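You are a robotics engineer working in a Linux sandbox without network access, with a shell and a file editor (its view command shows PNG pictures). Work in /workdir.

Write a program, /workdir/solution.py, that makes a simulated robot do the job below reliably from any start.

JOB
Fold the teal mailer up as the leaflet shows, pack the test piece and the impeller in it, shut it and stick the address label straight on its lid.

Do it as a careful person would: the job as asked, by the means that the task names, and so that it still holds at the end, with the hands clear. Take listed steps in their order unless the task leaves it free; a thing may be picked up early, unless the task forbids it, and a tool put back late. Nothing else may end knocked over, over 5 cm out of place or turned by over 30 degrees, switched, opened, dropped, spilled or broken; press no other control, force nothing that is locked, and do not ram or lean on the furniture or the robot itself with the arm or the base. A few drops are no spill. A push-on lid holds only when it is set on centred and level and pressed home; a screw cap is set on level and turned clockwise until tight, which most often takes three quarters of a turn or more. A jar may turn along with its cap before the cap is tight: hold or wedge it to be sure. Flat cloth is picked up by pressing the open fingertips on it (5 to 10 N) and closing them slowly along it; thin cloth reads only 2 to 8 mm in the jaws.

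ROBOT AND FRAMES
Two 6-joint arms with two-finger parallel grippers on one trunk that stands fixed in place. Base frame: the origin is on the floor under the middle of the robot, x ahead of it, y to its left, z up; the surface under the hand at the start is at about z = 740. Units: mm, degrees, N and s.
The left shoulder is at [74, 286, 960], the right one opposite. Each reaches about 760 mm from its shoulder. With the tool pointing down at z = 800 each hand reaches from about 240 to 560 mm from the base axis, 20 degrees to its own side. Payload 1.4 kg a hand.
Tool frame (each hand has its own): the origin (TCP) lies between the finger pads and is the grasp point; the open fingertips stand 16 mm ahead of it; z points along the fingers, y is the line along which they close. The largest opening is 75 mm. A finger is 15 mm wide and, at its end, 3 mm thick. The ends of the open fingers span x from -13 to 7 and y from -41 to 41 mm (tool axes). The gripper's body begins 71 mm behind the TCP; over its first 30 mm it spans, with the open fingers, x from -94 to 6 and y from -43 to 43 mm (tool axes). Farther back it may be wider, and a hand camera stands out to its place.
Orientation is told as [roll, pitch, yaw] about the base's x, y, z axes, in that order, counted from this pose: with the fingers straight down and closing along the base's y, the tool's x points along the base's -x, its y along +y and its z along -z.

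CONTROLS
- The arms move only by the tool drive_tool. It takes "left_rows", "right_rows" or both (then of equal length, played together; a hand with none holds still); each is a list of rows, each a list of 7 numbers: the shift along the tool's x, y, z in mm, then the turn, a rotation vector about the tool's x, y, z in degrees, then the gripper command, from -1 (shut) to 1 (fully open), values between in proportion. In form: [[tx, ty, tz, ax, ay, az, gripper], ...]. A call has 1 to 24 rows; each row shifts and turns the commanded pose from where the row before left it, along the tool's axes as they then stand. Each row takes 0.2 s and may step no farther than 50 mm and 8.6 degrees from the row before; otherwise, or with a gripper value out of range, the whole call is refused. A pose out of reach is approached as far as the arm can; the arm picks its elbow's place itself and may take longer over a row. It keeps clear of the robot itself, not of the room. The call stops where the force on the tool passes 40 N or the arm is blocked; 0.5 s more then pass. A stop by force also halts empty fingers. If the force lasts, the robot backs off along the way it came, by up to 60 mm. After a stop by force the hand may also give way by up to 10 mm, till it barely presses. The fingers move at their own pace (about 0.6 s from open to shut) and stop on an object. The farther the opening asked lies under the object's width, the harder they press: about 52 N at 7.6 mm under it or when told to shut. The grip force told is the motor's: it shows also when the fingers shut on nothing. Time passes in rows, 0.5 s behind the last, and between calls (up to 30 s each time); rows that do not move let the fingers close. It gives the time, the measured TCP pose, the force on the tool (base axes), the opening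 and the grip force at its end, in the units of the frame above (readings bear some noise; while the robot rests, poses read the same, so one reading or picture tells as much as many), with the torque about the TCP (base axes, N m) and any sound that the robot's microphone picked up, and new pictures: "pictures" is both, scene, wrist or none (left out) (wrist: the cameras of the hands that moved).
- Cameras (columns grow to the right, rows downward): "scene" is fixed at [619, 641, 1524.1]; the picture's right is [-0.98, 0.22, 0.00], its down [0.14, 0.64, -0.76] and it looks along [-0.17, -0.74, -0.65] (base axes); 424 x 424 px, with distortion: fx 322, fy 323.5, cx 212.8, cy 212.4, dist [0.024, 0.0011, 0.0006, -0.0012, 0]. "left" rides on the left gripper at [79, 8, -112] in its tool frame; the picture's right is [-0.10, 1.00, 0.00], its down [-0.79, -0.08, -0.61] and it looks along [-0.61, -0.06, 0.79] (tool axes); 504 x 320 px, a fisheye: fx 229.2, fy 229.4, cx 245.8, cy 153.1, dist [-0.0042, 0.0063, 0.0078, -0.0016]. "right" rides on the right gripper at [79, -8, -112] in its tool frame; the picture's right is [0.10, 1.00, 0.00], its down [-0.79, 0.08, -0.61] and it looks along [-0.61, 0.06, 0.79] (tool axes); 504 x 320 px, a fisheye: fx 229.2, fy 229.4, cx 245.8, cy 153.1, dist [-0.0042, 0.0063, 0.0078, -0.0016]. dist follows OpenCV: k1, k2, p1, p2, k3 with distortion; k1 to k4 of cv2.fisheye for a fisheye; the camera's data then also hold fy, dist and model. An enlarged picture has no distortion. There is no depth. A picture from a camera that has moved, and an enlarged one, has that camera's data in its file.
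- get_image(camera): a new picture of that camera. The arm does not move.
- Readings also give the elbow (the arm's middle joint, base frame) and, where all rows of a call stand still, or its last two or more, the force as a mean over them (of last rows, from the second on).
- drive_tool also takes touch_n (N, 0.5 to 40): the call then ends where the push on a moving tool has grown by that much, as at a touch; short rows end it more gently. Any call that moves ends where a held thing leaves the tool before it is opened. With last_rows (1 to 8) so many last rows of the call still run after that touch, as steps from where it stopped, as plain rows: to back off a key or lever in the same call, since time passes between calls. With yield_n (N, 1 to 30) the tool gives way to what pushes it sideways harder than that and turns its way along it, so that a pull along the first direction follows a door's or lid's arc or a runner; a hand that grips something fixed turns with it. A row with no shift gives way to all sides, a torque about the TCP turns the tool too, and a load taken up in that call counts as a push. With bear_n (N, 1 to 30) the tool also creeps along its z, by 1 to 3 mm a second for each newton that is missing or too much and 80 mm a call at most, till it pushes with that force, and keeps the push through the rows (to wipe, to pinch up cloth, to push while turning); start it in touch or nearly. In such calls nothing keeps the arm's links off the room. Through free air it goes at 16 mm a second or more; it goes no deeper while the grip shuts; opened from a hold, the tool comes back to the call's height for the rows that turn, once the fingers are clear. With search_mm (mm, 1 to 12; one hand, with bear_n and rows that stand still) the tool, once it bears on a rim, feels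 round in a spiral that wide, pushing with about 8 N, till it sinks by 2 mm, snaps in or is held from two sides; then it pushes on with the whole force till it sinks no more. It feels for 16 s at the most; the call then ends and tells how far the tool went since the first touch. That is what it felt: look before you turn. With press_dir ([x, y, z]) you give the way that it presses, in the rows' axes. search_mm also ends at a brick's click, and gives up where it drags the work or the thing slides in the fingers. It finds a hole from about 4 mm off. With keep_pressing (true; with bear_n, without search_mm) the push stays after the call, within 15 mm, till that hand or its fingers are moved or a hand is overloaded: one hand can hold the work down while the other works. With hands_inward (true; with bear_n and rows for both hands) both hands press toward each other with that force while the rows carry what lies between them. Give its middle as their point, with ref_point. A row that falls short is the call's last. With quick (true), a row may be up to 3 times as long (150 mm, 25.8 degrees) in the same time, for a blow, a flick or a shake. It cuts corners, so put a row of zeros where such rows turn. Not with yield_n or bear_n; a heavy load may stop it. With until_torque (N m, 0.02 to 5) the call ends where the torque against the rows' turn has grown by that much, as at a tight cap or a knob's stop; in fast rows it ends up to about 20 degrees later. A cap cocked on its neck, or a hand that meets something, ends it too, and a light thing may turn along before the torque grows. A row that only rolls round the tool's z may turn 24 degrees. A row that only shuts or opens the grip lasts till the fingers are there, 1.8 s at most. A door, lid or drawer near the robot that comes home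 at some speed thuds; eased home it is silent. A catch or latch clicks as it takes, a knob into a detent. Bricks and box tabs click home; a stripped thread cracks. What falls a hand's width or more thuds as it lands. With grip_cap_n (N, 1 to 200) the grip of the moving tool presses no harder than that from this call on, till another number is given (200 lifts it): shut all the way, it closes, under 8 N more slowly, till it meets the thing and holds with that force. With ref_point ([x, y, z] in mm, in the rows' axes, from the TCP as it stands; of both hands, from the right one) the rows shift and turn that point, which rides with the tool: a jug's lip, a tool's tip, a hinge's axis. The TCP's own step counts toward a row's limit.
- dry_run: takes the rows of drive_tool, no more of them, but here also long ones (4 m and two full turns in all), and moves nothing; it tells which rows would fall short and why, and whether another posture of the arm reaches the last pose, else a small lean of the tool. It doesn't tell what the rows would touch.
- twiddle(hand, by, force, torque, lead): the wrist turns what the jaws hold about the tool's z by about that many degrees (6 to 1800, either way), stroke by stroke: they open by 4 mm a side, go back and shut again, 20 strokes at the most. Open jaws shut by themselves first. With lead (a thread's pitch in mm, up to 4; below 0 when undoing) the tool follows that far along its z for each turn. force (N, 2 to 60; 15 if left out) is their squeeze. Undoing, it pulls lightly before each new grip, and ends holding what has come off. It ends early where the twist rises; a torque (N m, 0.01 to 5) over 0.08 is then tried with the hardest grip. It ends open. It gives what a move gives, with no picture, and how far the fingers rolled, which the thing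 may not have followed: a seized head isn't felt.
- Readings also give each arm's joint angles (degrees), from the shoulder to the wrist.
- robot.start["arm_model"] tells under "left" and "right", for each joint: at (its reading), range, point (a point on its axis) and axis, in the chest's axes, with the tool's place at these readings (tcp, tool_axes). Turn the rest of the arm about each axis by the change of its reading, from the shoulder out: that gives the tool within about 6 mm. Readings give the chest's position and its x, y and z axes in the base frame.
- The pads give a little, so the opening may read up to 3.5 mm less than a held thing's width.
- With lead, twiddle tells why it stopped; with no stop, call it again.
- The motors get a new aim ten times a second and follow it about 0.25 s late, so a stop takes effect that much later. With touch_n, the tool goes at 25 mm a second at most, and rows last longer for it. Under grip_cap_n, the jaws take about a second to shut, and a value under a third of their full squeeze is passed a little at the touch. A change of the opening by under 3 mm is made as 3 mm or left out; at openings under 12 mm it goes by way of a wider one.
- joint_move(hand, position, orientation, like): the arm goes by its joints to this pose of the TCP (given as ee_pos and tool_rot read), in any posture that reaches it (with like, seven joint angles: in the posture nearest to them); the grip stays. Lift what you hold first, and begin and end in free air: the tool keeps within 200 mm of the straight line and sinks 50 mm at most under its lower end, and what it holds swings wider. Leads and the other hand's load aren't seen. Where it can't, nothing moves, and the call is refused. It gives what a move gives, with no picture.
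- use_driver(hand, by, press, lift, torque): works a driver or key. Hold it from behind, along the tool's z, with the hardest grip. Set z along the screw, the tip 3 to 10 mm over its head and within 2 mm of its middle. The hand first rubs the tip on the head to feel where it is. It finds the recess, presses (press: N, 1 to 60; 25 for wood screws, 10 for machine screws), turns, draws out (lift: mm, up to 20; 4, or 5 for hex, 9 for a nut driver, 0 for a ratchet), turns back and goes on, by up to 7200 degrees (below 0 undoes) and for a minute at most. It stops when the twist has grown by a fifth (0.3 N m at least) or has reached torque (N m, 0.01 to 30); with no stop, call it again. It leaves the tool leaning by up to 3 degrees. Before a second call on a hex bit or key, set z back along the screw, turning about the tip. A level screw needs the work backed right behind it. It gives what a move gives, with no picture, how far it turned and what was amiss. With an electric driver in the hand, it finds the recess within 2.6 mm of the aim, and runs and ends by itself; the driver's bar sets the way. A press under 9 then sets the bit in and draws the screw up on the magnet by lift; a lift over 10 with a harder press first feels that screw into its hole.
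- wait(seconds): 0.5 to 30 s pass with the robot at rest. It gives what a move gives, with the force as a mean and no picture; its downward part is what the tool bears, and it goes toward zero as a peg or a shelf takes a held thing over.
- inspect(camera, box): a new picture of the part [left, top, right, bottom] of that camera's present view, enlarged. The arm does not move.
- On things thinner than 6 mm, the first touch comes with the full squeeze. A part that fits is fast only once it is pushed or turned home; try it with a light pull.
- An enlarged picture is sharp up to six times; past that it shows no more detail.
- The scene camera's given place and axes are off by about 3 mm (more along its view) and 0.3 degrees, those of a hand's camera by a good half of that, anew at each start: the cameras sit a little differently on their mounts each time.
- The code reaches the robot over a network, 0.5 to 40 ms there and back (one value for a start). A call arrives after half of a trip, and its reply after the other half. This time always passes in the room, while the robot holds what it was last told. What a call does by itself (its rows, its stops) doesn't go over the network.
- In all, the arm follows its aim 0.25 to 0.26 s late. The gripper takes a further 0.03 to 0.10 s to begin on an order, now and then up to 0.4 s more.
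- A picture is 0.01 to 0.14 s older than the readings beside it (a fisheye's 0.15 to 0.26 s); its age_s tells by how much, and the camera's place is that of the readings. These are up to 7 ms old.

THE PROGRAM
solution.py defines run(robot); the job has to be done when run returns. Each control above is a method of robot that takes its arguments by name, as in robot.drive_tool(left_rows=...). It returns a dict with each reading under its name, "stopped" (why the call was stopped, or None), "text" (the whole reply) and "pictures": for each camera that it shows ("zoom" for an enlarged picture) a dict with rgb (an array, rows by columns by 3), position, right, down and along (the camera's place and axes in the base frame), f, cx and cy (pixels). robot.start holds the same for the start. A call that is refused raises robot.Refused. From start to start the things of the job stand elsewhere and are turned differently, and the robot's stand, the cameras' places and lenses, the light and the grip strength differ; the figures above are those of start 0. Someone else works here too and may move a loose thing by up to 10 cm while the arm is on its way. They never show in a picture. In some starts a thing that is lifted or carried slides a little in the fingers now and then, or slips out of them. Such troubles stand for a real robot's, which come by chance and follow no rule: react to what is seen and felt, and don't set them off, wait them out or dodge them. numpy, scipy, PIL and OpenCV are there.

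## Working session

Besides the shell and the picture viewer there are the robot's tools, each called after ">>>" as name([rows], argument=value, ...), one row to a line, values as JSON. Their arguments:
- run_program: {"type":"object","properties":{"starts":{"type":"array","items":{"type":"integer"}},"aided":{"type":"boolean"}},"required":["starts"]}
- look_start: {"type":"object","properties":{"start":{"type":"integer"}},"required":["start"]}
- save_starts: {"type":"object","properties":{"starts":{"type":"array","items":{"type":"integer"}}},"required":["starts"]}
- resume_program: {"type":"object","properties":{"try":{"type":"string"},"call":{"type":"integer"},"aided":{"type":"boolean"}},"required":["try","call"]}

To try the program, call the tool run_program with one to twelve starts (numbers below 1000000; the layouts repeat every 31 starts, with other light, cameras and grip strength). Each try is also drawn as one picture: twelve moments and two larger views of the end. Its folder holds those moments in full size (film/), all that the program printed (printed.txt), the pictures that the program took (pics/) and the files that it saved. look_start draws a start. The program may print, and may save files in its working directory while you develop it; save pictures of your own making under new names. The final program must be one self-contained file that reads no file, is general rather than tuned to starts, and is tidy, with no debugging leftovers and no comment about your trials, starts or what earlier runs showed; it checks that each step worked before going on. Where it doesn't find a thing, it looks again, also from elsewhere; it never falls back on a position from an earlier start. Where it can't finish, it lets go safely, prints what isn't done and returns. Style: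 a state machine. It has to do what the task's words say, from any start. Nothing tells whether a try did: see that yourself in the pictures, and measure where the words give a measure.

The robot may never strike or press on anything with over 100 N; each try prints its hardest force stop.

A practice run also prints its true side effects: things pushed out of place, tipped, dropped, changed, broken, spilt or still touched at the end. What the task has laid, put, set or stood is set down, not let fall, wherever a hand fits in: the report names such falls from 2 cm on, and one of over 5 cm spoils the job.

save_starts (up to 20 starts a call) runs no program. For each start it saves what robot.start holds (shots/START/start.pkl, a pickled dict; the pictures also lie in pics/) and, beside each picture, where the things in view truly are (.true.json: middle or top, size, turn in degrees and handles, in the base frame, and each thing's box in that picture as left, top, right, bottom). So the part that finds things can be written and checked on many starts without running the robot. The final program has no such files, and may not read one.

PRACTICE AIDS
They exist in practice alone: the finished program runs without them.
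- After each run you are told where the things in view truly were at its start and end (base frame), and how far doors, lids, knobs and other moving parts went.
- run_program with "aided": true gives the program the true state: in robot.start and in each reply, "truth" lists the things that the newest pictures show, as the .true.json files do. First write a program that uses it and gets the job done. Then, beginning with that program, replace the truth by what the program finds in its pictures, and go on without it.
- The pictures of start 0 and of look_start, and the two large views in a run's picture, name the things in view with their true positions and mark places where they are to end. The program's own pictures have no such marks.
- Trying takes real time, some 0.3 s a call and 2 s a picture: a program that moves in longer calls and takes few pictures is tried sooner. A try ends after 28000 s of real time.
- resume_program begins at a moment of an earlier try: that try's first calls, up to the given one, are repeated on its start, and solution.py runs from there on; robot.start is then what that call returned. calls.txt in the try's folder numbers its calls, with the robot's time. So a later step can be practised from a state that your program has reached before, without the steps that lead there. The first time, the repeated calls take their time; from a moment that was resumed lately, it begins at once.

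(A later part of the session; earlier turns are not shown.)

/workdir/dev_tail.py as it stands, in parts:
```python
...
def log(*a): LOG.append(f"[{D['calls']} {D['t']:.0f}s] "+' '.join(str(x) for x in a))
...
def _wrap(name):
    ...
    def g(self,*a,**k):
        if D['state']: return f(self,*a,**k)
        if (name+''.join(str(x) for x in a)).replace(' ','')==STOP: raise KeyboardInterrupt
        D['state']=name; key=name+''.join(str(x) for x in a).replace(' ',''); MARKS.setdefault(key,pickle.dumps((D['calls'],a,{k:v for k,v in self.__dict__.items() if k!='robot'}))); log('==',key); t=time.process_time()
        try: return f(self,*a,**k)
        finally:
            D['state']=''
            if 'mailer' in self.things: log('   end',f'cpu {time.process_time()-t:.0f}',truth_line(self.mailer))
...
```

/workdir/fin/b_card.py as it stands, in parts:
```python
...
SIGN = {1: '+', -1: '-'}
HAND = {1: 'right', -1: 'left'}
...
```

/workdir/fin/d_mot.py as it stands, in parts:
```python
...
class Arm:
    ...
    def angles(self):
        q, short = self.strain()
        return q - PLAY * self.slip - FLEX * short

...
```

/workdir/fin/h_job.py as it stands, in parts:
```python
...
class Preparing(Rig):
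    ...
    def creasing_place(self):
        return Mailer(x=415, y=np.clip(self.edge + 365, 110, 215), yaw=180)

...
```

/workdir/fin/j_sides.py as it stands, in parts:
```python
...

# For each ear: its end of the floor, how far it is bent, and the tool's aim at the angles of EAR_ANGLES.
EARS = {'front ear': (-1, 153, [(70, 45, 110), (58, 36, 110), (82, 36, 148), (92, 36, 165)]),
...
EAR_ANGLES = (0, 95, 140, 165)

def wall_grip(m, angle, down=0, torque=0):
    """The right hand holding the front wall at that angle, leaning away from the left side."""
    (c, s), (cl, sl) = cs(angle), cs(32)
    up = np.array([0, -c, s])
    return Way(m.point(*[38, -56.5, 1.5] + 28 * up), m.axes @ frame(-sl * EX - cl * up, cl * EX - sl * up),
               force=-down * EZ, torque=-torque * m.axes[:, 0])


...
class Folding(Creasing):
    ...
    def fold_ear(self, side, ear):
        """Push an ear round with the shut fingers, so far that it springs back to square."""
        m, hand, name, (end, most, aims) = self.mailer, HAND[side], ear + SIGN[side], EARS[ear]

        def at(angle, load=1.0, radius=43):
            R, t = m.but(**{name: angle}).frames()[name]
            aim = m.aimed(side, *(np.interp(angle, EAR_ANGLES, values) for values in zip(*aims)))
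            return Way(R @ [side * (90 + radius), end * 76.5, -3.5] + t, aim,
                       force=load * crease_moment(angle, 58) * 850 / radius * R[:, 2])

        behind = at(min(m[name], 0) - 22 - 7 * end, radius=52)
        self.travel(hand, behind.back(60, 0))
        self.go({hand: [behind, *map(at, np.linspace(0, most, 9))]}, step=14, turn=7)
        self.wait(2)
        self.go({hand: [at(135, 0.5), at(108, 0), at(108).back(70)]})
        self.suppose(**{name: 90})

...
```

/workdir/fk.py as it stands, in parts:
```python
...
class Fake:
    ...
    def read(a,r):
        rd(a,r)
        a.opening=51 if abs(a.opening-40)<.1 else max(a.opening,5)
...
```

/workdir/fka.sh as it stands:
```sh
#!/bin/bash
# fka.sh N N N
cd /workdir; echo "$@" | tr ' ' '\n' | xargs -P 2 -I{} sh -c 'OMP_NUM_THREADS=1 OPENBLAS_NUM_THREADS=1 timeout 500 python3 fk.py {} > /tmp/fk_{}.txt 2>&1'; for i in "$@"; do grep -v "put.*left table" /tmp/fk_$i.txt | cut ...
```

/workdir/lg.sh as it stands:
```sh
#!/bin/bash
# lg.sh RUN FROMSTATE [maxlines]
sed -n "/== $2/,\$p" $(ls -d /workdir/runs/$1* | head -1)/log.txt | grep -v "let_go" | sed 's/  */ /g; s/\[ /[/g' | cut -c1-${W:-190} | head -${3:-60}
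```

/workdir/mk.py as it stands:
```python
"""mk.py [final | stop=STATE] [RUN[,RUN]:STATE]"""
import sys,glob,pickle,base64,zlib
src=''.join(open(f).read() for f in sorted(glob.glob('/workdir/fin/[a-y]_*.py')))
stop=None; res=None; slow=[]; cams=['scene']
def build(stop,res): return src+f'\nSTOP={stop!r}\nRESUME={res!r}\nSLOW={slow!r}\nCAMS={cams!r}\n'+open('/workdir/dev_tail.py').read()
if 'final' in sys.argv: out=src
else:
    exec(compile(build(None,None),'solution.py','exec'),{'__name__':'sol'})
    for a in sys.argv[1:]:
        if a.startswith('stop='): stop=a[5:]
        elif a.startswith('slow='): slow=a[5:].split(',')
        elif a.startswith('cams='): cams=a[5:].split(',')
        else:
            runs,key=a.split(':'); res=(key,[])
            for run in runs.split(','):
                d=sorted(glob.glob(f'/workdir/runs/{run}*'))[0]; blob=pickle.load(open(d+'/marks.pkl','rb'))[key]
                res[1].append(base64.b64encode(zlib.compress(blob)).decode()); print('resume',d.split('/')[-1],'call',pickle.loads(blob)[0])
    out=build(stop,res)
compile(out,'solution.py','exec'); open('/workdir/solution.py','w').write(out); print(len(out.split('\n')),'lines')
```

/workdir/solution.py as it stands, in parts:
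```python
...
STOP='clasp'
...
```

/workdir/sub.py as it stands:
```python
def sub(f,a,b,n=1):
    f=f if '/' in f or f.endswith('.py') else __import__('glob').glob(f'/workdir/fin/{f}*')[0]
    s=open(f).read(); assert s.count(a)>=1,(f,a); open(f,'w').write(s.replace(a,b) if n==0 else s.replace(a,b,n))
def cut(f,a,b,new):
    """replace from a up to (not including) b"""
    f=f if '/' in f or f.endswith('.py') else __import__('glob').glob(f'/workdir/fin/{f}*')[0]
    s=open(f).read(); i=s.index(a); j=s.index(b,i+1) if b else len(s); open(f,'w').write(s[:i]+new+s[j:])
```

```bash
cd /workdir; cat src/box.py | head -40; sed -n 1,40p src/mot3.py | cut -c1-220; cat ld.py; cat sh.py; cat fk.py; ls runs | tail -12
```

```text
def _panels():
    out={'floor':(None,None,None,[(-93.3,-56.5),(93.3,-56.5),(93.3,56.5),(-93.3,56.5)]),
     'front':('floor',(0,-56.5),-EX,[(-91,-120.5),(-11,-120.5),(-9.5,-115),(-5.5,-111),(0,-109.5),(5.5,-111),(9.5,-115),(11,-120.5),(91,-120.5),(91,-56.5),(-91,-56.5)]),
     'back':('floor',(0,56.5),EX,[(-91,56.5),(91,56.5),(91,119.5),(-91,119.5)]),
     'lid':('back',(0,119.5),EX,[(-83.5,119.5),(83.5,119.5),(83.5,229),(-83.5,229)]),
     'flap':('lid',(0,229),EX,[(-78,229),(78,229),(78,265.5),(76.4,273.7),(71.9,280.7),(64.5,285.9),(56,287.6),(-56,287.6),(-64.5,285.9),(-71.9,280.7),(-76.4,273.7),(-78,265.5)])}
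    ear=[(90,60),(139.5,60),(143.3,64),(143.3,102),(119,116),(90,118.3)]
    for s,n in ((1,'+'),(-1,'-')):
        for name,parent,x,poly in (('fear','front',90,[(x,-y) for x,y in ear[::-1]]),('bear','back',90,ear),
            ('outer','floor',93.3,[(93.3,-58.4),(156.3,-58.4),(156.3,58.4),(93.3,58.4)]),
            ('top','outer'+n,156.3,[(156.3,-56),(163.1,-54),(163.1,54),(156.3,56)]),
            ('inner','top'+n,163.1,[(163.1,-54),(225.5,-51),(225.5,51),(163.1,54)]),
            ('wing','lid',82.2,[(82.2,123),(95,125.4),(100.3,127.8),(109.5,134.2),(118.5,143.1),(130,158.3),(137,169.5),(137,204.5),(82.2,224)])):
            out[name+n]=(parent,(s*x,0),-s*EY,[(s*x,y) for x,y in poly[::s]])
    return out
PANELS=_panels(); SIGN={1:'+',-1:'-'}
class Box:
    def __init__(s,c,yaw): s.c=np.array([c[0],c[1],TABLE]); s.yaw=yaw; s.a={k:0. for k in PANELS if k!='floor'}
    @property
    def M(s): return rot(EZ,s.yaw)
    def W(s,*p): return s.c+s.M@np.array(p,float)
    def frame(s,name,**a):
        if name=='floor': return s.M,s.c
        parent,at,axis,_=PANELS[name]; R,t=s.frame(parent,**a); at=np.array([*at,1.5]); Q=rot(axis,a.get(name,s.a[name]))
        return R@Q,t+R@(at-Q@at)
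def moment(angle,length): return .0065*length/182*min(angle,max(13,.48*angle))
def box_gap(m,pts,skip=()):
    """Distance from each point to each panel."""
    out={}
    for k,(_,_,_,poly) in PANELS.items():
        if k in skip: continue
        R,t=m.frame(k); p=(pts-t)@R; A=cv2.convexHull(np.array(poly,'f4'))[:,0]; E=np.roll(A,-1,0)-A; N=np.stack([E[:,1],-E[:,0]],1); N/=np.linalg.norm(N,axis=1)[:,None]
        d=np.maximum((p[:,:2]@N.T-np.sum(A*N,1)).max(1),0); out[k]=np.hypot(d,p[:,2]-1.5)-1.5
    return out
KQ=np.array([80,80,80,10,10,10.]); FR=np.array([.25,.85,.55,.6,.6,.36]); FLEX=np.array([.15,.06,.1,.06,.075,.09])
PLAY=np.array([.15,.05,0,.03,.05,.03]); TABLE=740.
OTHER={'left':'right','right':'left'}
def frame(z,x):
    z=unit(z); x=np.asarray(x,float); x=unit(x-z*(x@z)); return np.stack([x,np.cross(z,x),z],1)
def cs(a): return np.cos(np.radians(a)),np.sin(np.radians(a))
def pointing(az,al,roll=0):
    d=rot(EZ,az)@EX; c,s=cs(al)
    return frame(d*c-EZ*s,d*s+EZ*c)@rot(EZ,roll)
class P:
    def __init__(s,p,R,g=None,F=(0,0,0),at=(1,0,16),T=(0,0,0)):
        s.R=R; s.at=np.array(at,float); s.tip=np.array(p,float); s.p=s.tip-R@s.at; s.g=g; s.F=np.array(F,float); s.T=np.array(T,float)
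    def wrench(s): return np.r_[s.F/1000,np.cross(s.R@s.at,s.F)/1000+s.T]
    def but(s,shift=(0,0,0),**k): return P(**{**dict(p=s.tip+shift,R=s.R,g=None,F=s.F,at=s.at,T=s.T),**k})
    def free(s,shift=(0,0,0),g=None): return P(s.tip+shift,s.R,g,at=s.at)
def tfk(h,q,x):
    p,R=fk(h,q+x[:6]); b=np.array([60,300*SIDE[h],900.]); Rb=rv(x[9:12]); return Rb@(p-b)+b+x[6:9],Rb@R
def tik(h,p,R,x):
    b=np.array([60,300*SIDE[h],900.]); Rb=rv(x[9:12]); q=ik(h,Rb.T@(p-b-x[6:9])+b,Rb.T@R)
    return None if q is None else q-x[:6]
class Bot:
    def __init__(s,robot,cal):
        s.x={h:np.array(cal[h]) for h in SIDE}
        s.robot=robot; s.r=robot.start; s.calls=0; s.truth={}
        s.cmd={h:s.meas(h) for h in SIDE}; s.gap={h:min(75,s.r[h+'_finger_gap']) for h in SIDE}
        s.sg={h:np.zeros(6) for h in SIDE}; s.des={h:P(*s.true(h),at=(0,0,0)) for h in SIDE}
        s.note(robot.start)
    def note(s,r):
        for t in r.get('truth',[]) or []: s.truth[t['name'].replace('teal mailer ','')]=t
        if 'left_ee_pos' in r: s.r=r
        return r
    def call(s,name,**k):
        s.calls+=1; r=s.note(getattr(s.robot,name)(**k))
        odd={k:v for k,v in r.items() if not k.startswith(('left','right','chest','stopped')) and k not in('taken','time_s','text','pictures','truth','stopped','arm_model')}
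        if odd: print('  ODD',str(odd)[:150])
        if 'lick' in r.get('text',''): print('  TEXT',[l for l in r['text'].split('\n') if 'lick' in l])
        return r
    def meas(s,h): return np.array(s.r[h+'_ee_pos']),rpy(s.r[h+'_tool_rot'])
    def strain(s,h):
        q=ik(h,*s.meas(h)); return q,ik(h,*s.cmd[h])-q-FR*s.sg[h]
import glob,pickle,json,time,sys,os
os.chdir('/workdir')
exec(''.join(open(f).read() for f in sorted(glob.glob('/workdir/fin/[a-y]_*.py'))),globals())
np.set_printoptions(precision=1,suppress=True,linewidth=200)
TRUE={'front':'front wall','back':'back wall','lid':'lid','flap':'tuck flap'}
for _n,_s in (('+','right '),('-','left ')):
    TRUE.update({k+_n:_s+v for k,v in {'front ear':'front ear','back ear':'back ear','outer':'outer wall','top':'wall top','inner':'inner wall','wing':'lid wing'}.items()})
def things(n):
    T={}
    for f in glob.glob(f'shots/{n}/pics/*.true.json'):
        for t in json.load(open(f))['things']: T[t['name']]=t
    return T
def reading(r,h): return np.array(r[h+'_ee_pos']),Rotation.from_euler('xyz',r[h+'_tool_rot'],degrees=True).as_matrix()@np.diag([-1.,1,-1])
def overlay(v,sheets,gamma=.75):
    im=(255*np.clip(v.rgb/np.percentile(v.rgb,99),0,1)**gamma).astype('u1'); im[v.hidden>0]=im[v.hidden>0]//2+np.array([50,0,50],'u1')
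    for s,col in zip(sheets,((255,0,0),(255,255,0))):
        for p,_ in s.rims(v.eye): cv2.polylines(im,[np.round(v.pixels(p)*8).astype('i4')],True,col,1,cv2.LINE_AA,3)
    return im
def sheet(ims,nc,sc=1):
    ims=[cv2.resize(i,None,fx=sc,fy=sc,interpolation=cv2.INTER_AREA if sc<1 else cv2.INTER_CUBIC) for i in ims]; h,w=max(i.shape[0] for i in ims),max(i.shape[1] for i in ims)
    M=np.zeros((h*((len(ims)+nc-1)//nc),w*min(nc,len(ims)),3),'u1')
    for k,i in enumerate(ims): M[h*(k//nc):h*(k//nc)+i.shape[0],w*(k%nc):w*(k%nc)+i.shape[1]]=i
    cv2.imwrite('/workdir/pics/m.png',M[...,::-1])

def shot_view(s):
    pic=s['cam']; h=s['name']
    if h=='zoom': v=View(pic,pic['position'],camera_axes(pic))
    else:
        p,R=s['meas'][h]; e=(pic['position']-p)@R; A=R.T@camera_axes(pic); x=s['x'][h]; p,R=s['true'][h]
        v=View(pic,p+R@(x[12:15]+from_vector(x[15:])@e),R@from_vector(x[15:])@A)
    for k in SIDE:
        p,R=s['true'][k]; q=true_inverse(k,p,R,s['x'][k])
        v.hide_gripper(p,R,s['gap'][k],3)
        if k!=h: c,r=bulk(k,q,0,s['x'][k]); v.hide_balls(c[:80],r[:80])
    return v
def truth_mailer(T,m):
    T={t['name'].replace('teal mailer ',''):t for t in T}; st={k:T[v]['now'] for k,v in TRUE.items() if v in T}
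    if 'teal mailer' in T: t=T['teal mailer']; st.update(x=t['centre'][0],y=t['centre'][1],yaw=t['yaw'])
    return m.but(**st)
def shots(run):
    S=pickle.load(open(glob.glob(f'/workdir/runs/{run}*')[0]+'/shots.pkl','rb'))
    return S
def sview(s):
    v=View({**s['pic'],'rgb':cv2.imdecode(s['pic']['rgb'],-1)},s['eye'],s['axes']); v.hidden=cv2.imdecode(s['hidden'],-1); return v
def marks(run,key):
    import types; m=types.ModuleType('devsol'); m.__dict__.update(globals()); sys.modules['devsol']=m
    d=pickle.loads(pickle.load(open(glob.glob(f'/workdir/runs/{run}*')[0]+'/marks.pkl','rb'))[key])[2]; j=Job.__new__(Job); j.__dict__.update(d); return j
"""sh.py RUN slice|list ncols scale [o]"""
import sys; A=sys.argv[1:]
exec(open('/workdir/ld.py').read())
S=shots(A[0]); idx=eval('list(range(len(S)))[%s]'%A[1]) if ':' in A[1] else [int(i) for i in A[1].split(',')]; ims=[]
for i in idx:
    s=S[i]; v=sview(s)
    if len(A)>4: im=overlay(v,[Mailer(**(s.get('fit') or s['mailer']))]+([truth_mailer(list(s['truth'].values()),Mailer(**s['mailer']))] if A[4]=='t' else []))
    else: im=(255*np.clip(v.rgb/np.percentile(v.rgb,99),0,1)**.7).astype('u1')
    if im.shape[0]>330: im=cv2.resize(im,(int(im.shape[1]*400/im.shape[0]),400),interpolation=cv2.INTER_AREA)
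    cv2.putText(im,str(i),(3,16),0,.55,(255,0,0),2); ims.append(im)
sheet(ims,int(A[2]),float(A[3]))
"""A fake robot: perfect kinematics, drawn pictures of the mailer as the program believes it to be."""
import pickle,glob,json,numpy as np,cv2,sys,time
G={'__name__':'sol'}; exec(compile(open('/workdir/solution.py').read(),'solution.py','exec'),G); globals().update({k:v for k,v in G.items() if not k.startswith('__')})
class Fake:
    class Refused(Exception): pass
    def __init__(s,n):
        s.start=pickle.load(open(f'/workdir/shots/{n}/start.pkl','rb')); s.start['truth']=sum([json.load(open(f))['things'] for f in glob.glob(f'/workdir/shots/{n}/pics/*.true.json')],[])
        s.r={k:v for k,v in s.start.items() if k!='truth'}; s.r['stopped']=None; s.t=0
        t=[t for t in s.start['truth'] if t['name']=='teal mailer'][0]; s.m=Mailer(x=t['centre'][0],y=t['centre'][1],yaw=t['yaw'])
        s.mount={h:Arm(h,s.start) for h in SIDE}
    def pose(s,h): return np.array(s.r[h+'_ee_pos']),Rotation.from_euler('xyz',s.r[h+'_tool_rot'],degrees=True).as_matrix()*[-1,1,-1]
    def drive_tool(s,**k):
        s.r=dict(s.r); s.t+=.5+.2*len(k.get('left_rows') or k['right_rows']); s.r['time_s']=s.t
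        for h in SIDE:
            p,R=s.pose(h)
            for w in k.get(h+'_rows',[]):
                assert norm(w[:3])<=50 and norm(w[3:6])<=8.6 and -1<=w[6]<=1
                p,R=p+R@w[:3],R@from_vector(w[3:6]); s.r[h+'_finger_gap']=(w[6]+1)*37.5
            s.r[h+'_ee_pos'],s.r[h+'_tool_rot']=p,Rotation.from_matrix(R*[-1,1,-1]).as_euler('xyz',degrees=True)
        s.r['heard']='click'; return s.r
    def wait(s,seconds): s.t+=seconds; return s.r
    def draw(s,cam):
        pic=dict(s.start['pictures'][cam]); eye,axes=pic['position'],camera_axes(pic)
        if cam!='scene': p,R=s.pose(cam); eye,axes=p+R@s.mount[cam].eye,R@s.mount[cam].eye_axes
        pic['rgb']=np.full_like(pic['rgb'],(190,178,160)); pic['rgb'][View(pic,eye,axes).silhouette(s.m)>0]=(40,140,140); return pic
    def get_image(s,camera): return {'pictures':{camera:s.draw(camera)}}
    def inspect(s,camera,box): return {'pictures':{'zoom':s.draw(camera)}}
def patch(F):
    T={t['name']:t for t in F.start['truth']}
    def seek(self,name,last=None):
        t=T[name.replace('label','address label')]; return Label(x=t['centre'][0],y=t['centre'][1],z=815,yaw=t['yaw']) if name=='label' else Part(t['centre'] if last is None else last,t['yaw'])
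    Job.seek=seek; G['is_bare']=lambda *a:True
    def cal(self): self.mailer=F.m; self.spare=20; self.aside('right'); self.aside('left')
    Job.calibrate=cal; Job.measure=lambda self,*a,**k:len(sys.argv)>2 and log('   measure',self.mailer.origin,self.mailer['yaw']); Job.holds_card=lambda *a:None; Job.spot_blank=lambda s:(s.mailer,None)
    Rig.view=lambda self,*a,**k:self
    G['find_part']=lambda job,name:(Part(job.last_seen[name]),1)
    Arm.angles=lambda a:getattr(a,'angles_wanted',None) if hasattr(a,'angles_wanted') else inverse(a.name,*a.reading)
    rd=Arm.read
    def read(a,r):
        rd(a,r)
        a.opening=51 if abs(a.opening-40)<.1 else max(a.opening,5)
    Arm.read=read; G['show']=lambda *a:None
    pl=Rig.play
    def play(self,steps,**k):
        f=[x for x in traceback.extract_stack() if x.name not in('go','play','travel','g','press_on')][-1]; Q={h:[s[0] for s in steps[h]] if h in steps else [self.arms[h].angles()]*len(next(iter(steps.values()))) for h in SIDE}; bad=[]
        B={h:[self.arms[h].balls(q,self.arms[h].gap) for q in Q[h]] for h in SIDE}
        d=min((cdist(a[0],b[0])-a[1][:,None]-b[1]).min() for a,b in zip(B['left'],B['right']))
        if d<8: bad.append(f'arms {d:.0f}')
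        for h in steps:
            for nm,th,lim in (('trunk',ROOM['trunk'],8),('easel',ROOM['easel'],5),('table',ROOM['table'],-4),('feeder',self.things.get('feeder'),8)):
                d=min((th.distance(c)-r)[3:].min() for c,r in B[h]) if th else 99
                if d<lim: bad.append(f'{h} {nm} {d:.0f}')
            d=min(q[2] for q in Q[h])
            if d<24: bad.append(f'{h} elbow {d:.0f}')
        if bad: log('  !',f.name,f.lineno,*bad)
        return pl(self,steps,**k)
    Rig.play=play
if __name__=='__main__':
    import os; os.makedirs('/tmp/fk',exist_ok=True); os.chdir('/tmp/fk')
    t=time.time(); F=Fake(int(sys.argv[1])); patch(F); G['_print']=lambda *a:None; run(F); sys.stdout.write(f'--- {sys.argv[1]} robot {F.t:.0f} cpu {time.time()-t:.0f} calls {D["calls"]}\n'+''.join(l+'\n' for l in LOG if len(sys.argv)>2 or '==' not in l and ' end ' not in l))
062_start0
062_start11
062_start19
062_start4
062_start6
063_start0
063_start11
063_start6
064_start0
064_start11
064_start6
065_start0
```

View /workdir/start0/pics/000_scene.png

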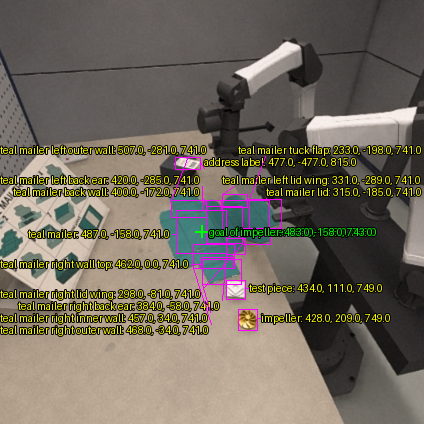

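```bash
cd /workdir; cat > /tmp/e.py <<'E'
exec(open('/workdir/sub.py').read())
cut('j_','# For each ear','def wall_grip','''# For each ear: its end of the floor, and rows of its angle with the tool's heading, pitch and roll there.
EARS = {'front ear': (-1, [(0, 70, 45, 110), (95, 58, 36, 110), (140, 82, 36, 148), (153, 87, 36, 157)]),
        'back ear': (1, [(0, 65, 36, 115), (30, 50, 38, 130), (70, 50, 38, 190), (166, 54, 42, 210)])}


''')
sub('j_',"""        m, hand, name, (end, most, aims) = self.mailer, HAND[side], ear + SIGN[side], EARS[ear]
""","""        m, hand, name, (end, rows) = self.mailer, HAND[side], ear + SIGN[side], EARS[ear]
        angles, *aims = zip(*rows)
""")
sub('j_',"np.interp(angle, EAR_ANGLES, values) for values in zip(*aims)","np.interp(angle, angles, values) for values in aims")
sub('j_',"*map(at, np.linspace(0, most, 9))]","*map(at, np.linspace(0, angles[-1], 12))]")
sub('h_',"np.clip(self.edge + 365, 110, 215)","np.clip(self.edge + 365, 110, 198)")
E
python3 /tmp/e.py; python3 mk.py; L=12 ./fka.sh 0 6; python3 mk.py 064_start0:fold_ears-1 stop=fold_ears1
```

```text
1720 lines
--- 0 robot 336 cpu 20 calls 133
--- 6 robot 341 cpu 20 calls 137
[52 134s]   ! bend_back 1347 right feeder 5
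resume 064_start0 call 213
1720 lines
```

>>> resume_program(try="064_start0", call=213, aided=true)

```text
start 0: the program ran to its end; ended at 482 s after 32 calls; force stops 0; side effects: sp box left front ear is still touched; sp box left back ear is still touched; picture: runs/066_start0/film.png
truly, at the start (base frame, mm): teal mailer middle [487.0, -158.0, 741.0], turned 99.0 degrees; test piece middle [434.0, 111.0, 749.0], turned 162.0 degrees; teal mailer inside top [483.0, -158.0, 743.0], turned 99.0 degrees; impeller middle [428.0, 209.0, 749.0], turned -119.0 degrees; address label middle [477.0, -477.0, 815.0], turned -125.0 degrees; teal mailer lid middle [315.0, -185.0, 741.0], turned to -0.0 degrees (shut 90.0, open 0.0); teal mailer back wall middle [400.0, -172.0, 741.0], turned to -0.0 degrees (shut 90.0, open 0.0); teal mailer left lid wing middle [331.0, -289.0, 741.0], turned to 0.0 degrees (shut 90.0, open 0.0); teal mailer tuck flap middle [233.0, -198.0, 741.0], turned to -0.0 degrees (shut 90.0, open 0.0); teal mailer left back ear middle [420.0, -285.0, 741.0], turned to 0.0 degrees (shut 90.0, open 0.0); teal mailer right lid wing middle [298.0, -81.0, 741.0], turned to 0.0 degrees (shut 90.0, open 0.0); teal mailer right back ear middle [384.0, -58.0, 741.0], turned to 0.0 degrees (shut 90.0, open 0.0); teal mailer left outer wall middle [507.0, -281.0, 741.0], turned to -0.0 degrees (shut 90.0, open 0.0); teal mailer right inner wall middle [457.0, 34.0, 741.0], turned to 0.0 degrees (shut 90.0, open 0.0); teal mailer right wall top middle [462.0, 0.0, 741.0], turned to 0.0 degrees (shut 90.0, open 0.0); teal mailer right outer wall middle [468.0, -34.0, 741.0], turned to -0.0 degrees (shut 90.0, open 0.0)
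truly, at the end (base frame, mm): teal mailer middle [420.0, 57.0, 742.0], turned -92.0 degrees; test piece middle [546.0, 381.0, 749.0], turned -81.0 degrees; teal mailer inside top [424.0, 57.0, 744.0], turned -92.0 degrees; impeller middle [423.0, 440.0, 749.0], turned -98.0 degrees; address label middle [477.0, -477.0, 815.0], turned -125.0 degrees; teal mailer left front ear middle [392.0, 148.0, 771.0], turned to 91.0 degrees (shut 90.0, open 0.0); teal mailer left back ear middle [454.0, 146.0, 772.0], turned to 91.1 degrees (shut 90.0, open 0.0); teal mailer left outer wall middle [424.0, 182.0, 741.0], turned to 0.4 degrees (shut 90.0, open 0.0); teal mailer left wall top middle [425.0, 217.0, 742.0], turned to -0.0 degrees (shut 90.0, open 0.0); teal mailer right front ear middle [360.0, -56.0, 773.0], turned to 0.1 degrees (shut 90.0, open 0.0); teal mailer front wall middle [364.0, 59.0, 773.0], turned to 90.7 degrees (shut 90.0, open 0.0); teal mailer left inner wall middle [426.0, 251.0, 742.0], turned to -0.0 degrees (shut 90.0, open 0.0); teal mailer back wall middle [476.0, 55.0, 774.0], turned to 90.2 degrees (shut 90.0, open 0.0); teal mailer left lid wing middle [481.0, 161.0, 860.0], turned to -0.3 degrees (shut 90.0, open 0.0); teal mailer right lid wing middle [474.0, -49.0, 861.0], turned to 0.3 degrees (shut 90.0, open 0.0); teal mailer right outer wall middle [416.0, -68.0, 743.0], turned to 0.1 degrees (shut 90.0, open 0.0)
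truly, parts that move: teal mailer lid turns from 90 (shut) to 0 (open) degrees: -0 at the start, -0 to -0 on the way, 0 at the end; teal mailer back wall turns from 90 (shut) to 0 (open) degrees: -0 at the start, -0 to 92 on the way, 90.2 at the end; teal mailer left lid wing turns from 90 (shut) to 0 (open) degrees: 0 at the start, -0.3 to 0.2 on the way, -0.3 at the end; teal mailer tuck flap turns from 90 (shut) to 0 (open) degrees: -0 at the start, -1.3 to -0 on the way, -1.2 at the end; teal mailer left back ear turns from 90 (shut) to 0 (open) degrees: 0 at the start, -32.9 to 172 on the way, 91.1 at the end; teal mailer right lid wing turns from 90 (shut) to 0 (open) degrees: 0 at the start, 0 to 0.3 on the way, 0.3 at the end; teal mailer right back ear turns from 90 (shut) to 0 (open) degrees: 0 at the start, -32.9 to 0 on the way, -32.3 at the end; teal mailer left outer wall turns from 90 (shut) to 0 (open) degrees: -0 at the start, -0 to 0.4 on the way, 0.4 at the end
```

```bash
cd /workdir; ./lg.sh 066 fold_ears-1 70; python3 sh.py 066 : 4 0.6 o
```

```text
[213 417s] == fold_ears-1
[217 421s] fit [0, 1] seen 0.91 box 420,57,-92 tilt 0 err 1.4,-3.7,0.0 f=83/84 b=88/87 bE+=-32/-33 bE-=-33
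[220 431s] fold_ear:1447 l tip [-50.8 -44.1 24.2] err [3.2 -9. 0. ] push [1.5 -1.6 -2.2] gap 0.0
[222 437s] fold_ear:1449 l tip [-132.6 -42.6 69.2] err [0.2 -1.9 1.6] push [0.5 0.2 -1.1] gap 0.0
[225 446s] fold_ear:1447 l tip [-47.2 52.4 30.6] err [2.3 10.5 8.6] push [0.5 2.2 -0.2] gap 0.0
[227 451s] fold_ear:1449 l tip [-124.1 -19.8 68.8] err [-0.4 -1. 1.3] push [1.5 2.3 -3.9] gap 0.0
[227 451s] end cpu 2 box 420,57,-92 tilt 0 err 1.4,-3.7,0.0 f=83/84 b=88/79 bE+=-32 fE-=90/95 bE-=90/97
[227 451s] == clasp
[231 455s] fit [2, 3] seen 0.91 box 420,57,-92 tilt 0 err 1.7,-3.9,0.3 f=83/84 b=78/79 bE+=-32/-32 fE-=90/95 bE-=90/97
[233 461s] pull_upright:1469 l tip [-90.2 23.8 42.3] err [-1.2 -2.1 -0.8] push [0.1 0.4 -0.1] gap 2.2
[233 461s] pull_upright:1469 r tip [37.2 -56.8 30.4] err [-0.8 -0.3 0.9] push [0.2 -0.9 -9.9] gap 2.3
[234 462s] pull_upright:1471 l tip [-89. 16.4 35.6] err [0. 0.2 1.6] push [0. -2.8 -3.8] gap 2.2
[235 464s] pull_upright:1472 l tip [-89.6 -22.7 82. ] err [-0.6 -1.4 0.7] push [0.1 0.4 -0.8] gap 26.2
[239 468s] fit [4, 5] seen 0.90 box 420,57,-92 tilt 0 err 1.3,-3.8,0.2 f=90/90 b=89/91 bE+=-32/-32 fE-=90/95 bE-=90
[241 474s] clasp:1484 l tip [-90. -2.2 14. ] err [0. -0.8 -1.7] push [-0.1 -0.2 1.1] gap 30.0
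[242 477s] clasp:1485 l tip [-89.1 0.1 14.3] err [0.9 1.6 -1.4] push [-0.2 -0.6 1.5] gap 2.9
[243 478s] clasp:1487 l tip [-87.8 0.6 13.9] err [2.2 3.6 -0.1] push [-0.3 -2.6 -4.1] gap 3.0
[244 480s] clasp:1488 l tip [-89.6 0.4 13.4] err [0.4 3.4 -0.6] push [-0.1 -1.1 -2.8] gap 2.2
[245 482s] clasp:1490 r tip [74.9 -58.3 88. ] err [-0.2 -1.8 -0.8] push [0.7 -0.1 1.1] gap 30.2
[245 482s] end cpu 4 box 420,57,-92 tilt 0 err 1.3,-3.8,0.2 f=90/91 b=90/90 bE+=-32 fE-=90/91 bE-=90/91
```

View /workdir/pics/m.png

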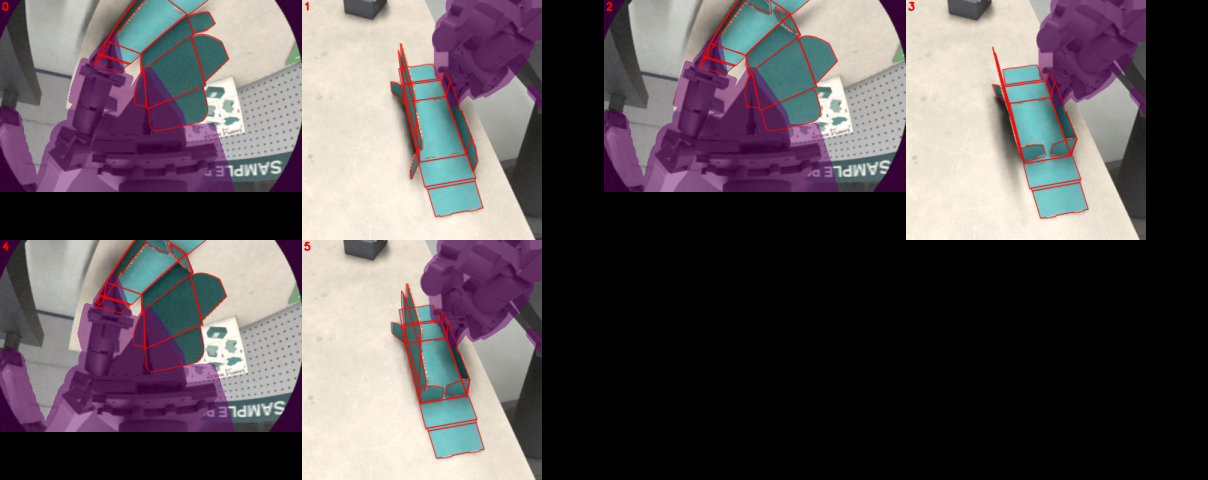

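```bash
cd /workdir; python3 - <<'E'
exec(open('/workdir/sub.py').read())
sub('dev_tail.py',"""        if (name+''.join(str(x) for x in a)).replace(' ','')==STOP: raise KeyboardInterrupt
""","")
sub('dev_tail.py',"log('==',key); t=time.process_time()\n","log('==',key); t=time.process_time()\n        if key==STOP: raise KeyboardInterrupt\n")
E
python3 mk.py 066:clasp; tail -2 runs/066_start0/calls.txt | cut -c1-150
```

```text
resume 066_start0 call 227
1720 lines
244 479.6 s drive_tool
245 482.1 s drive_tool
```

>>> resume_program(try="066_start0", call=227, aided=true)

```text
start 0: the program ran to its end; ended at 568 s after 65 calls; force stops 0; side effects: none; picture: runs/067_start0/film.png
truly, at the start (base frame, mm): teal mailer middle [487.0, -158.0, 741.0], turned 99.0 degrees; test piece middle [434.0, 111.0, 749.0], turned 162.0 degrees; teal mailer inside top [483.0, -158.0, 743.0], turned 99.0 degrees; impeller middle [428.0, 209.0, 749.0], turned -119.0 degrees; address label middle [477.0, -477.0, 815.0], turned -125.0 degrees; teal mailer lid middle [315.0, -185.0, 741.0], turned to -0.0 degrees (shut 90.0, open 0.0); teal mailer back wall middle [400.0, -172.0, 741.0], turned to -0.0 degrees (shut 90.0, open 0.0); teal mailer left lid wing middle [331.0, -289.0, 741.0], turned to 0.0 degrees (shut 90.0, open 0.0); teal mailer tuck flap middle [233.0, -198.0, 741.0], turned to -0.0 degrees (shut 90.0, open 0.0); teal mailer left back ear middle [420.0, -285.0, 741.0], turned to 0.0 degrees (shut 90.0, open 0.0); teal mailer right lid wing middle [298.0, -81.0, 741.0], turned to 0.0 degrees (shut 90.0, open 0.0); teal mailer right back ear middle [384.0, -58.0, 741.0], turned to 0.0 degrees (shut 90.0, open 0.0); teal mailer left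 outer wall middle [507.0, -281.0, 741.0], turned to -0.0 degrees (shut 90.0, open 0.0); teal mailer right inner wall middle [457.0, 34.0, 741.0], turned to 0.0 degrees (shut 90.0, open 0.0); teal mailer right wall top middle [462.0, 0.0, 741.0], turned to 0.0 degrees (shut 90.0, open 0.0); teal mailer right outer wall middle [468.0, -34.0, 741.0], turned to -0.0 degrees (shut 90.0, open 0.0)
truly, at the end (base frame, mm): teal mailer middle [418.0, 52.0, 741.0], turned -90.0 degrees; test piece middle [546.0, 381.0, 749.0], turned -81.0 degrees; teal mailer inside top [422.0, 52.0, 743.0], turned -90.0 degrees; impeller middle [423.0, 440.0, 749.0], turned -98.0 degrees; address label middle [477.0, -477.0, 815.0], turned -125.0 degrees; teal mailer left front ear middle [362.0, 142.0, 781.0], turned to 89.8 degrees (shut 90.0, open 0.0); teal mailer left back ear middle [449.0, 142.0, 772.0], turned to 90.0 degrees (shut 90.0, open 0.0); teal mailer left outer wall middle [417.0, 177.0, 742.0], turned to 0.7 degrees (shut 90.0, open 0.0); teal mailer left wall top middle [417.0, 212.0, 742.0], turned to 1.1 degrees (shut 90.0, open 0.0); teal mailer left lid wing middle [476.0, 158.0, 860.0], turned to -0.7 degrees (shut 90.0, open 0.0); teal mailer right lid wing middle [477.0, -53.0, 860.0], turned to -1.3 degrees (shut 90.0, open 0.0); teal mailer front wall middle [342.0, 52.0, 766.0], turned to 51.0 degrees (shut 90.0, open 0.0); teal mailer left inner wall middle [417.0, 246.0, 744.0], turned to 1.0 degrees (shut 90.0, open 0.0); teal mailer back wall middle [475.0, 53.0, 773.0], turned to 90.0 degrees (shut 90.0, open 0.0); teal mailer tuck flap middle [479.0, 53.0, 942.0], turned to -1.1 degrees (shut 90.0, open 0.0); teal mailer lid middle [476.0, 53.0, 859.0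], turned to -1.5 degrees (shut 90.0, open 0.0)
truly, parts that move: teal mailer lid turns from 90 (shut) to 0 (open) degrees: -0 at the start, -1.6 to -0 on the way, -1.5 at the end; teal mailer back wall turns from 90 (shut) to 0 (open) degrees: -0 at the start, -0 to 91.9 on the way, 90 at the end; teal mailer left lid wing turns from 90 (shut) to 0 (open) degrees: 0 at the start, -0.7 to 0.2 on the way, -0.7 at the end; teal mailer tuck flap turns from 90 (shut) to 0 (open) degrees: -0 at the start, -1.3 to -0 on the way, -1.1 at the end; teal mailer left back ear turns from 90 (shut) to 0 (open) degrees: 0 at the start, -32.9 to 172 on the way, 90 at the end; teal mailer right lid wing turns from 90 (shut) to 0 (open) degrees: 0 at the start, -1.4 to 0.3 on the way, -1.3 at the end; teal mailer right back ear turns from 90 (shut) to 0 (open) degrees: 0 at the start, -32.9 to 172 on the way, 97 at the end; teal mailer left outer wall turns from 90 (shut) to 0 (open) degrees: -0 at the start, -0 to 8.7 on the way, 0.7 at the end
close_side: the right wall does not click home
```

```bash
cd /workdir; ./lg.sh 067 fold_ears1 90; python3 sh.py 067 4: 4 0.6 o
```

```text
[245 483s] == fold_ears1
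[249 486s] fit [4, 5] seen 0.94 box 420,57,-92 tilt 0 err 1.5,-3.0,0.4 f=92/90 b=89/90 bE+=-31 fE-=90/91 bE-=90/91
[252 497s] fold_ear:1447 r tip [50. -42.1 19.6] err [-4. -10.3 -1.1] push [-0.3 -1.4 -0.1] gap 0.0
[254 503s] fold_ear:1449 r tip [130.8 -37.9 60.2] err [-2. -0.5 -1. ] push [1.9 -0.8 0.8] gap 0.0
[257 512s] fold_ear:1447 r tip [43.6 51.7 33.3] err [-5.9 10.2 11.6] push [-0. 1.9 -0.4] gap 0.0
[259 516s] fold_ear:1449 r tip [124.6 -17.6 67.1] err [0.9 1.6 0.5] push [-0.7 0.6 -1.3] gap 0.0
[259 516s] end cpu 2 box 420,59,-91 tilt 0 err 1.5,-5.0,-0.6 f=92/90 b=89 fE+=90/74 bE+=90/97 fE-=90/91 bE-=90/91
[259 516s] == close_side1
[263 521s] fit [6, 7] seen 0.93 box 420,59,-91 tilt 0 err 2.0,-3.3,-0.4 f=92/90 b=89/90 fE+=90 bE+=90 fE-=90/91 bE-=90/91
[265 526s] raise_side:1507 l tip [-92.5 -4.4 16.8] err [-1.6 -1.4 -1.6] push [0.2 -0.1 0.7] gap 2.2
[266 528s] raise_side:1508 r tip [203.5 -2.7 28.2] err [3.5 -2.7 -3.8] push [0.4 -1. 1.9] gap 0.0
[267 531s] raise_side:1509 r tip [92.3 -4.1 92.7] err [-7. -4.1 3.3] push [2. -1.1 0.4] gap 0.0
[267 531s] raise_side:1509 l tip [-88.4 -2.9 13.5] err [1.6 0.1 -0.5] push [1.7 0.2 -8.6] gap 2.2
[270 532s] fit [8, 9] seen 0.60 box 418,59,-90 tilt 0 err 3.3,-6.1,-0.2 f=92/90 b=89/90 fE+=90/75 bE+=90/97 outer+=86/0 fE-=90/91 bE-=90/91
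[271 535s] roll:1524 r tip [91.4 -3.8 91.7] err [-5.6 -3.8 1.7] push [0.6 -0.5 -0.5] gap 47.5
[272 538s] roll:1525 r tip [85.8 -7.1 31.8] err [-10.2 -7.1 -8.2] push [-0.2 0. -0.2] gap 47.6
[272 538s] roll:1525 l tip [-81.7 -2.4 13.2] err [8.3 0.6 -0.8] push [0.9 0. -7.9] gap 2.2
[273 540s] roll:1527 r tip [98.5 -23.2 23.7] err [2.5 -3.2 -7.3] push [0.2 -0.6 1.8] gap 10.6
[273 540s] roll:1527 l tip [-84.4 -1.4 13.1] err [5.6 1.6 -0.9] push [-0.8 -0.2 -7.6] gap 2.2
[274 541s] roll:1532 r tip [95.6 -23.2 24.6] err [5.6 -3.2 -6.4] push [-0.2 0.2 0.4] gap 2.8
[275 543s] roll:1533 r tip [94.2 -13.2 10.7] err [4.2 2. -8.3] push [0.6 7.8 -19.5] gap 2.8
[276 546s] roll:1536 r tip [90.1 -37.7 69. ] err [0.1 -1.4 -2.4] push [0.1 -0. 0.7] gap 30.2
[280 550s] fit [10, 11] seen 0.71 box 419,52,-89 tilt 0 err 1.2,-2.1,0.0 f=92/90 b=88/90 fE+=90 bE+=90 outer+=95 top+=88 inner+=88 fE-=90/90 bE-=90/90
[282 555s] seat:1544 r tip [88.7 -1.2 69.4] err [-1.3 -1.2 -1.6] push [0.2 0.4 -0.3] gap 0.0
[283 556s] seat:1546 r tip [91.9 -8.7 49.1] err [1.9 -8.7 -16.9] push [0.2 0.5 -4.4] gap 0.0
[284 557s] seat:1546 r tip [88.6 -5.4 47.1] err [-1.4 -5.4 -18.9] push [0.3 0.3 -8.8] gap 0.0
[285 558s] seat:1546 r tip [90.6 -13.7 20.9] err [0.6 -13.7 -45.1] push [0.7 -1.1 -7.2] gap 0.0
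[286 558s] seat:1546 r tip [89.3 -16. 15.6] err [-0.7 -16. -50.4] push [0.8 -1.6 -8.5] gap 0.0
[287 561s] seat:1549 r tip [92.1 -1.6 108.9] err [2.1 -1.6 -2.1] push [-0.2 0. 0.2] gap 0.0
[287 561s] end cpu 5 box 418,52,-90 tilt 0 err 2.2,-2.1,1.0 f=92/90 b=88/90 fE+=90/74 bE+=90/97 outer+=95 top+=88 inner+=88 fE-=90/90 bE-=90/90
[287 561s] PRINT close_side: the right wall does not click home
[290 566s] stopped at {'left': array([28.5, 21.1, 120.8, 16.1, 103.2, 22.8]), 'right': array([43.9, 32.9, 89.8, 45.1, 97. , -65.8])}
```

```bash
cd /workdir; python3 mk.py 067:close_side1 slow=raise_side; sed -n 40,88p src/s2.py | cut -c1-260
```

```text
resume 067_start0 call 259
1720 lines
    b.swing(**{h:w.free(out*65,34)}); b.go(**{h:[w.free(out*20),w,w.but(g=0),w,w],o:[H()]}); show(b,m,h)
    b.go(**{h:[at(x,3) for x in np.linspace(a,93,5)[1:]]+[at(93,5)]},step=7); show(b,m,h); look(b,m,o,update=False)
    w=at(90); b.go(**{h:[w,w.but(g=26),w,w.free(-w.R[:,2]*12)]}); look(b,m,o)
def clasp(b,m,s):
    h=HAND[s]; o=HAND[-s]
    a=m.a['back']-91; w=clasping(m,s,a,y=-3,z=14)
    b.go(**{h:[w.free((0,0,20)),w]}); show(b,m,h)
    b.go(**{h:[w.but(g=0),w,w,w,w,w]},kw=dict(grip_cap_n=7)); show(b,m,h); look(b,m,h,update=False)
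    for f in (3,6):
        b.go(**{h:[clasping(m,s,1,y=-3,z=14,F=(0,-.3*f,-.95*f))]},step=4); show(b,m,h,f); look(b,m,o,update=False)
    w=b.des[h]; b.go(**{h:[w.but(g=0),w,w]},kw=dict(grip_cap_n=200)); b.go(**{h:[w.but(F=-5*EZ)]}); show(b,m,h)
    v=hold(m,s,90,28); b.go(**{o:[v,v.but(g=30),v,v.free(-v.R[:,2]*70)]}); look(b,m,h)
def raise_side(b,m,s):
    h=HAND[s]; o=HAND[-s]; W,M=m.W,m.M; H=lambda tilt,dn=0,f=0,up=0:clasping(m,-s,0,tilt,up,F=(s*f,0,-dn))
    def at(a,r,al,load=1):
        co,si=cs(a); n=moment(a,117)/r*1000*load
        return P(W(s*(93.3+r*co+3*si),0,1.5+r*si-3*co),worker(m,s,al,30),F=M@[-s*n*si,0,n*co])
    R=worker(m,s,45,30)
    b.swing(**{h:P(W(s*255,-20,90),R)}); b.go(**{o:[H(0,2),H(0,up=4),H(12,up=4)]}); look(b,m,h,update=False)
    b.go(**{h:[P(W(s*240,-15,45),R),P(W(s*200,0,30),R)]},step=25)
    b.go(**{h:[at(30,100,42),at(45,90,34),at(58,85,26),at(70,84,22),at(88,88,22)],o:[H(6,up=3),H(0,4),H(0,8),H(0,8,1),H(0,8,2)]},step=12); show(b,m,h); show(b,m,o); look(b,m,o)
def roll(b,m,s):
    h=HAND[s]; o=HAND[-s]; W,M=m.W,m.M; H=lambda dn,f=0:clasping(m,-s,F=(s*f,0,-dn))
    up=np.sign(worker(m,s,22,30)[2,1])
    def at(al,gap,z,f=4.5,dn=0,x=96,tip=-1,y=0,lean=30): return P(W(s*x,y,z),worker(m,s,al,lean),gap,M@[-s*f,0,-dn],at=(1,tip*up*gap/2,16))
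    b.go(**{h:[at(22,g,90,2,x=97,tip=1) for g in (12,24,36,48,48)]},df=50)
    b.go(**{h:[at(22,48,47,4),at(35,48,46,4.5,1),at(60,48,44,4,2),at(90,48,40,2,3)],o:[H(8,4),H(8,4),H(8,4),H(8,2)]},turn=7); show(b,m,h); look(b,m,o,update=False)
    b.go(**{h:[at(90,42,38,1,3),at(90,36,35,0,3),at(90,26,33,0,3,y=-10,lean=26),at(90,18,31,0,2,y=-20,lean=22),at(90,11,31,0,1,y=-20,lean=22),at(90,11,31,0,1,y=-20,lean=22)],o:[H(8)]}); show(b,m,h); look(b,m,o,update=False)
    R=worker(m,s,90,22); Q=lambda d,f=0,g=None:P(W(s*90,-20,31)+d*R[:,2],R,g,f*R[:,2])
    b.go(**{h:[Q(0,2,0)]+[Q(0,2)]*4},kw=dict(grip_cap_n=12)); show(b,m,h); look(b,m,o,update=False)
    for d,f in ((2,10),(5,16),(9,21),(13,25)):
        b.go(**{h:[Q(d,f)]},step=4); show(b,m,h,f); look(b,m,o,update=False)
    d=(b.tip(h)-Q(0).tip)@R[:,2]; b.go(**{h:[Q(d,3),Q(d,0,30),Q(d),Q(d)]},kw=dict(grip_cap_n=200)); look(b,m,o,update=False)
def swap(b,m,s):
    h=HAND[s]; o=HAND[-s]; w=clasping(m,s); v=b.des[o].free()
    b.go(**{h:[b.des[h].but(g=30),b.des[h].but()]}); look(b,m,o)
    w=clasping(m,s); b.go(**{h:[w,w.but(g=0),w,w.but(F=-6*EZ)]})
    b.go(**{o:[v,v.but(g=30),v,v.free(-v.R[:,2]*80)]}); b.go(**{o:[b.des[o].but(g=0)]}); look(b,m,h)
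def swap1(b,m): swap(b,m,1)
def raise2(b,m): raise_side(b,m,-1)
def roll2(b,m): roll(b,m,-1)
def take1(b,m): take(b,m,-1)
def ears1(b,m): ears(b,m,-1)
def upright1(b,m): upright(b,m,-1)
def clasp1(b,m): clasp(b,m,-1)
def ears2(b,m): ears(b,m,1)
def raise1(b,m): raise_side(b,m,1)
def roll1(b,m): roll(b,m,1)
STAGES+=[take1,ears1,upright1,clasp1,ears2,raise1,roll1,swap1,raise2,roll2]
```

>>> resume_program(try="067_start0", call=259, aided=true)

```text
start 0: the program ran to its end; ended at 574 s after 51 calls; force stops 0; side effects: none; picture: runs/068_start0/film.png
truly, at the start (base frame, mm): teal mailer middle [487.0, -158.0, 741.0], turned 99.0 degrees; test piece middle [434.0, 111.0, 749.0], turned 162.0 degrees; teal mailer inside top [483.0, -158.0, 743.0], turned 99.0 degrees; impeller middle [428.0, 209.0, 749.0], turned -119.0 degrees; address label middle [477.0, -477.0, 815.0], turned -125.0 degrees; teal mailer lid middle [315.0, -185.0, 741.0], turned to -0.0 degrees (shut 90.0, open 0.0); teal mailer back wall middle [400.0, -172.0, 741.0], turned to -0.0 degrees (shut 90.0, open 0.0); teal mailer left lid wing middle [331.0, -289.0, 741.0], turned to 0.0 degrees (shut 90.0, open 0.0); teal mailer tuck flap middle [233.0, -198.0, 741.0], turned to -0.0 degrees (shut 90.0, open 0.0); teal mailer left back ear middle [420.0, -285.0, 741.0], turned to 0.0 degrees (shut 90.0, open 0.0); teal mailer right lid wing middle [298.0, -81.0, 741.0], turned to 0.0 degrees (shut 90.0, open 0.0); teal mailer right back ear middle [384.0, -58.0, 741.0], turned to 0.0 degrees (shut 90.0, open 0.0); teal mailer left outer wall middle [507.0, -281.0, 741.0], turned to -0.0 degrees (shut 90.0, open 0.0); teal mailer right inner wall middle [457.0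, 34.0, 741.0], turned to 0.0 degrees (shut 90.0, open 0.0); teal mailer right wall top middle [462.0, 0.0, 741.0], turned to 0.0 degrees (shut 90.0, open 0.0); teal mailer right outer wall middle [468.0, -34.0, 741.0], turned to -0.0 degrees (shut 90.0, open 0.0)
truly, at the end (base frame, mm): teal mailer middle [422.0, 53.0, 741.0], turned -88.0 degrees; test piece middle [546.0, 381.0, 749.0], turned -81.0 degrees; teal mailer inside top [426.0, 53.0, 743.0], turned -88.0 degrees; impeller middle [423.0, 440.0, 749.0], turned -98.0 degrees; address label middle [477.0, -477.0, 815.0], turned -125.0 degrees; teal mailer left front ear middle [363.0, 141.0, 781.0], turned to 90.2 degrees (shut 90.0, open 0.0); teal mailer left back ear middle [451.0, 144.0, 772.0], turned to 90.4 degrees (shut 90.0, open 0.0); teal mailer left lid wing middle [477.0, 160.0, 860.0], turned to -1.5 degrees (shut 90.0, open 0.0); teal mailer left outer wall middle [418.0, 178.0, 742.0], turned to 0.6 degrees (shut 90.0, open 0.0); teal mailer left wall top middle [417.0, 213.0, 742.0], turned to 1.1 degrees (shut 90.0, open 0.0); teal mailer right lid wing middle [483.0, -51.0, 860.0], turned to -1.3 degrees (shut 90.0, open 0.0); teal mailer lid middle [480.0, 55.0, 859.0], turned to -1.5 degrees (shut 90.0, open 0.0); teal mailer back wall middle [478.0, 55.0, 773.0], turned to 90.2 degrees (shut 90.0, open 0.0); teal mailer tuck flap middle [482.0, 55.0, 942.0], turned to -1.1 degrees (shut 90.0, open 0.0); teal mailer front wall middle [346.0, 51.0, 766.0], turned to 50.9 degrees (shut 90.0, open 0.0); teal mailer left inner wall middle [416.0, 247.0, 744.0], turned to 1.1 degrees (shut 90.0, open 0.0)
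truly, parts that move: teal mailer lid turns from 90 (shut) to 0 (open) degrees: -0 at the start, -1.7 to -0 on the way, -1.5 at the end; teal mailer back wall turns from 90 (shut) to 0 (open) degrees: -0 at the start, -0 to 91.9 on the way, 90.2 at the end; teal mailer left lid wing turns from 90 (shut) to 0 (open) degrees: 0 at the start, -1.5 to 0.2 on the way, -1.5 at the end; teal mailer tuck flap turns from 90 (shut) to 0 (open) degrees: -0 at the start, -1.2 to -0 on the way, -1.1 at the end; teal mailer left back ear turns from 90 (shut) to 0 (open) degrees: 0 at the start, 0 to 96.9 on the way, 90.4 at the end; teal mailer right lid wing turns from 90 (shut) to 0 (open) degrees: 0 at the start, -1.4 to 0.3 on the way, -1.3 at the end; teal mailer right back ear turns from 90 (shut) to 0 (open) degrees: 0 at the start, -32.3 to 172 on the way, 97 at the end; teal mailer left outer wall turns from 90 (shut) to 0 (open) degrees: -0 at the start, -0 to 8 on the way, 0.6 at the end
close_side: the right wall does not click home
```

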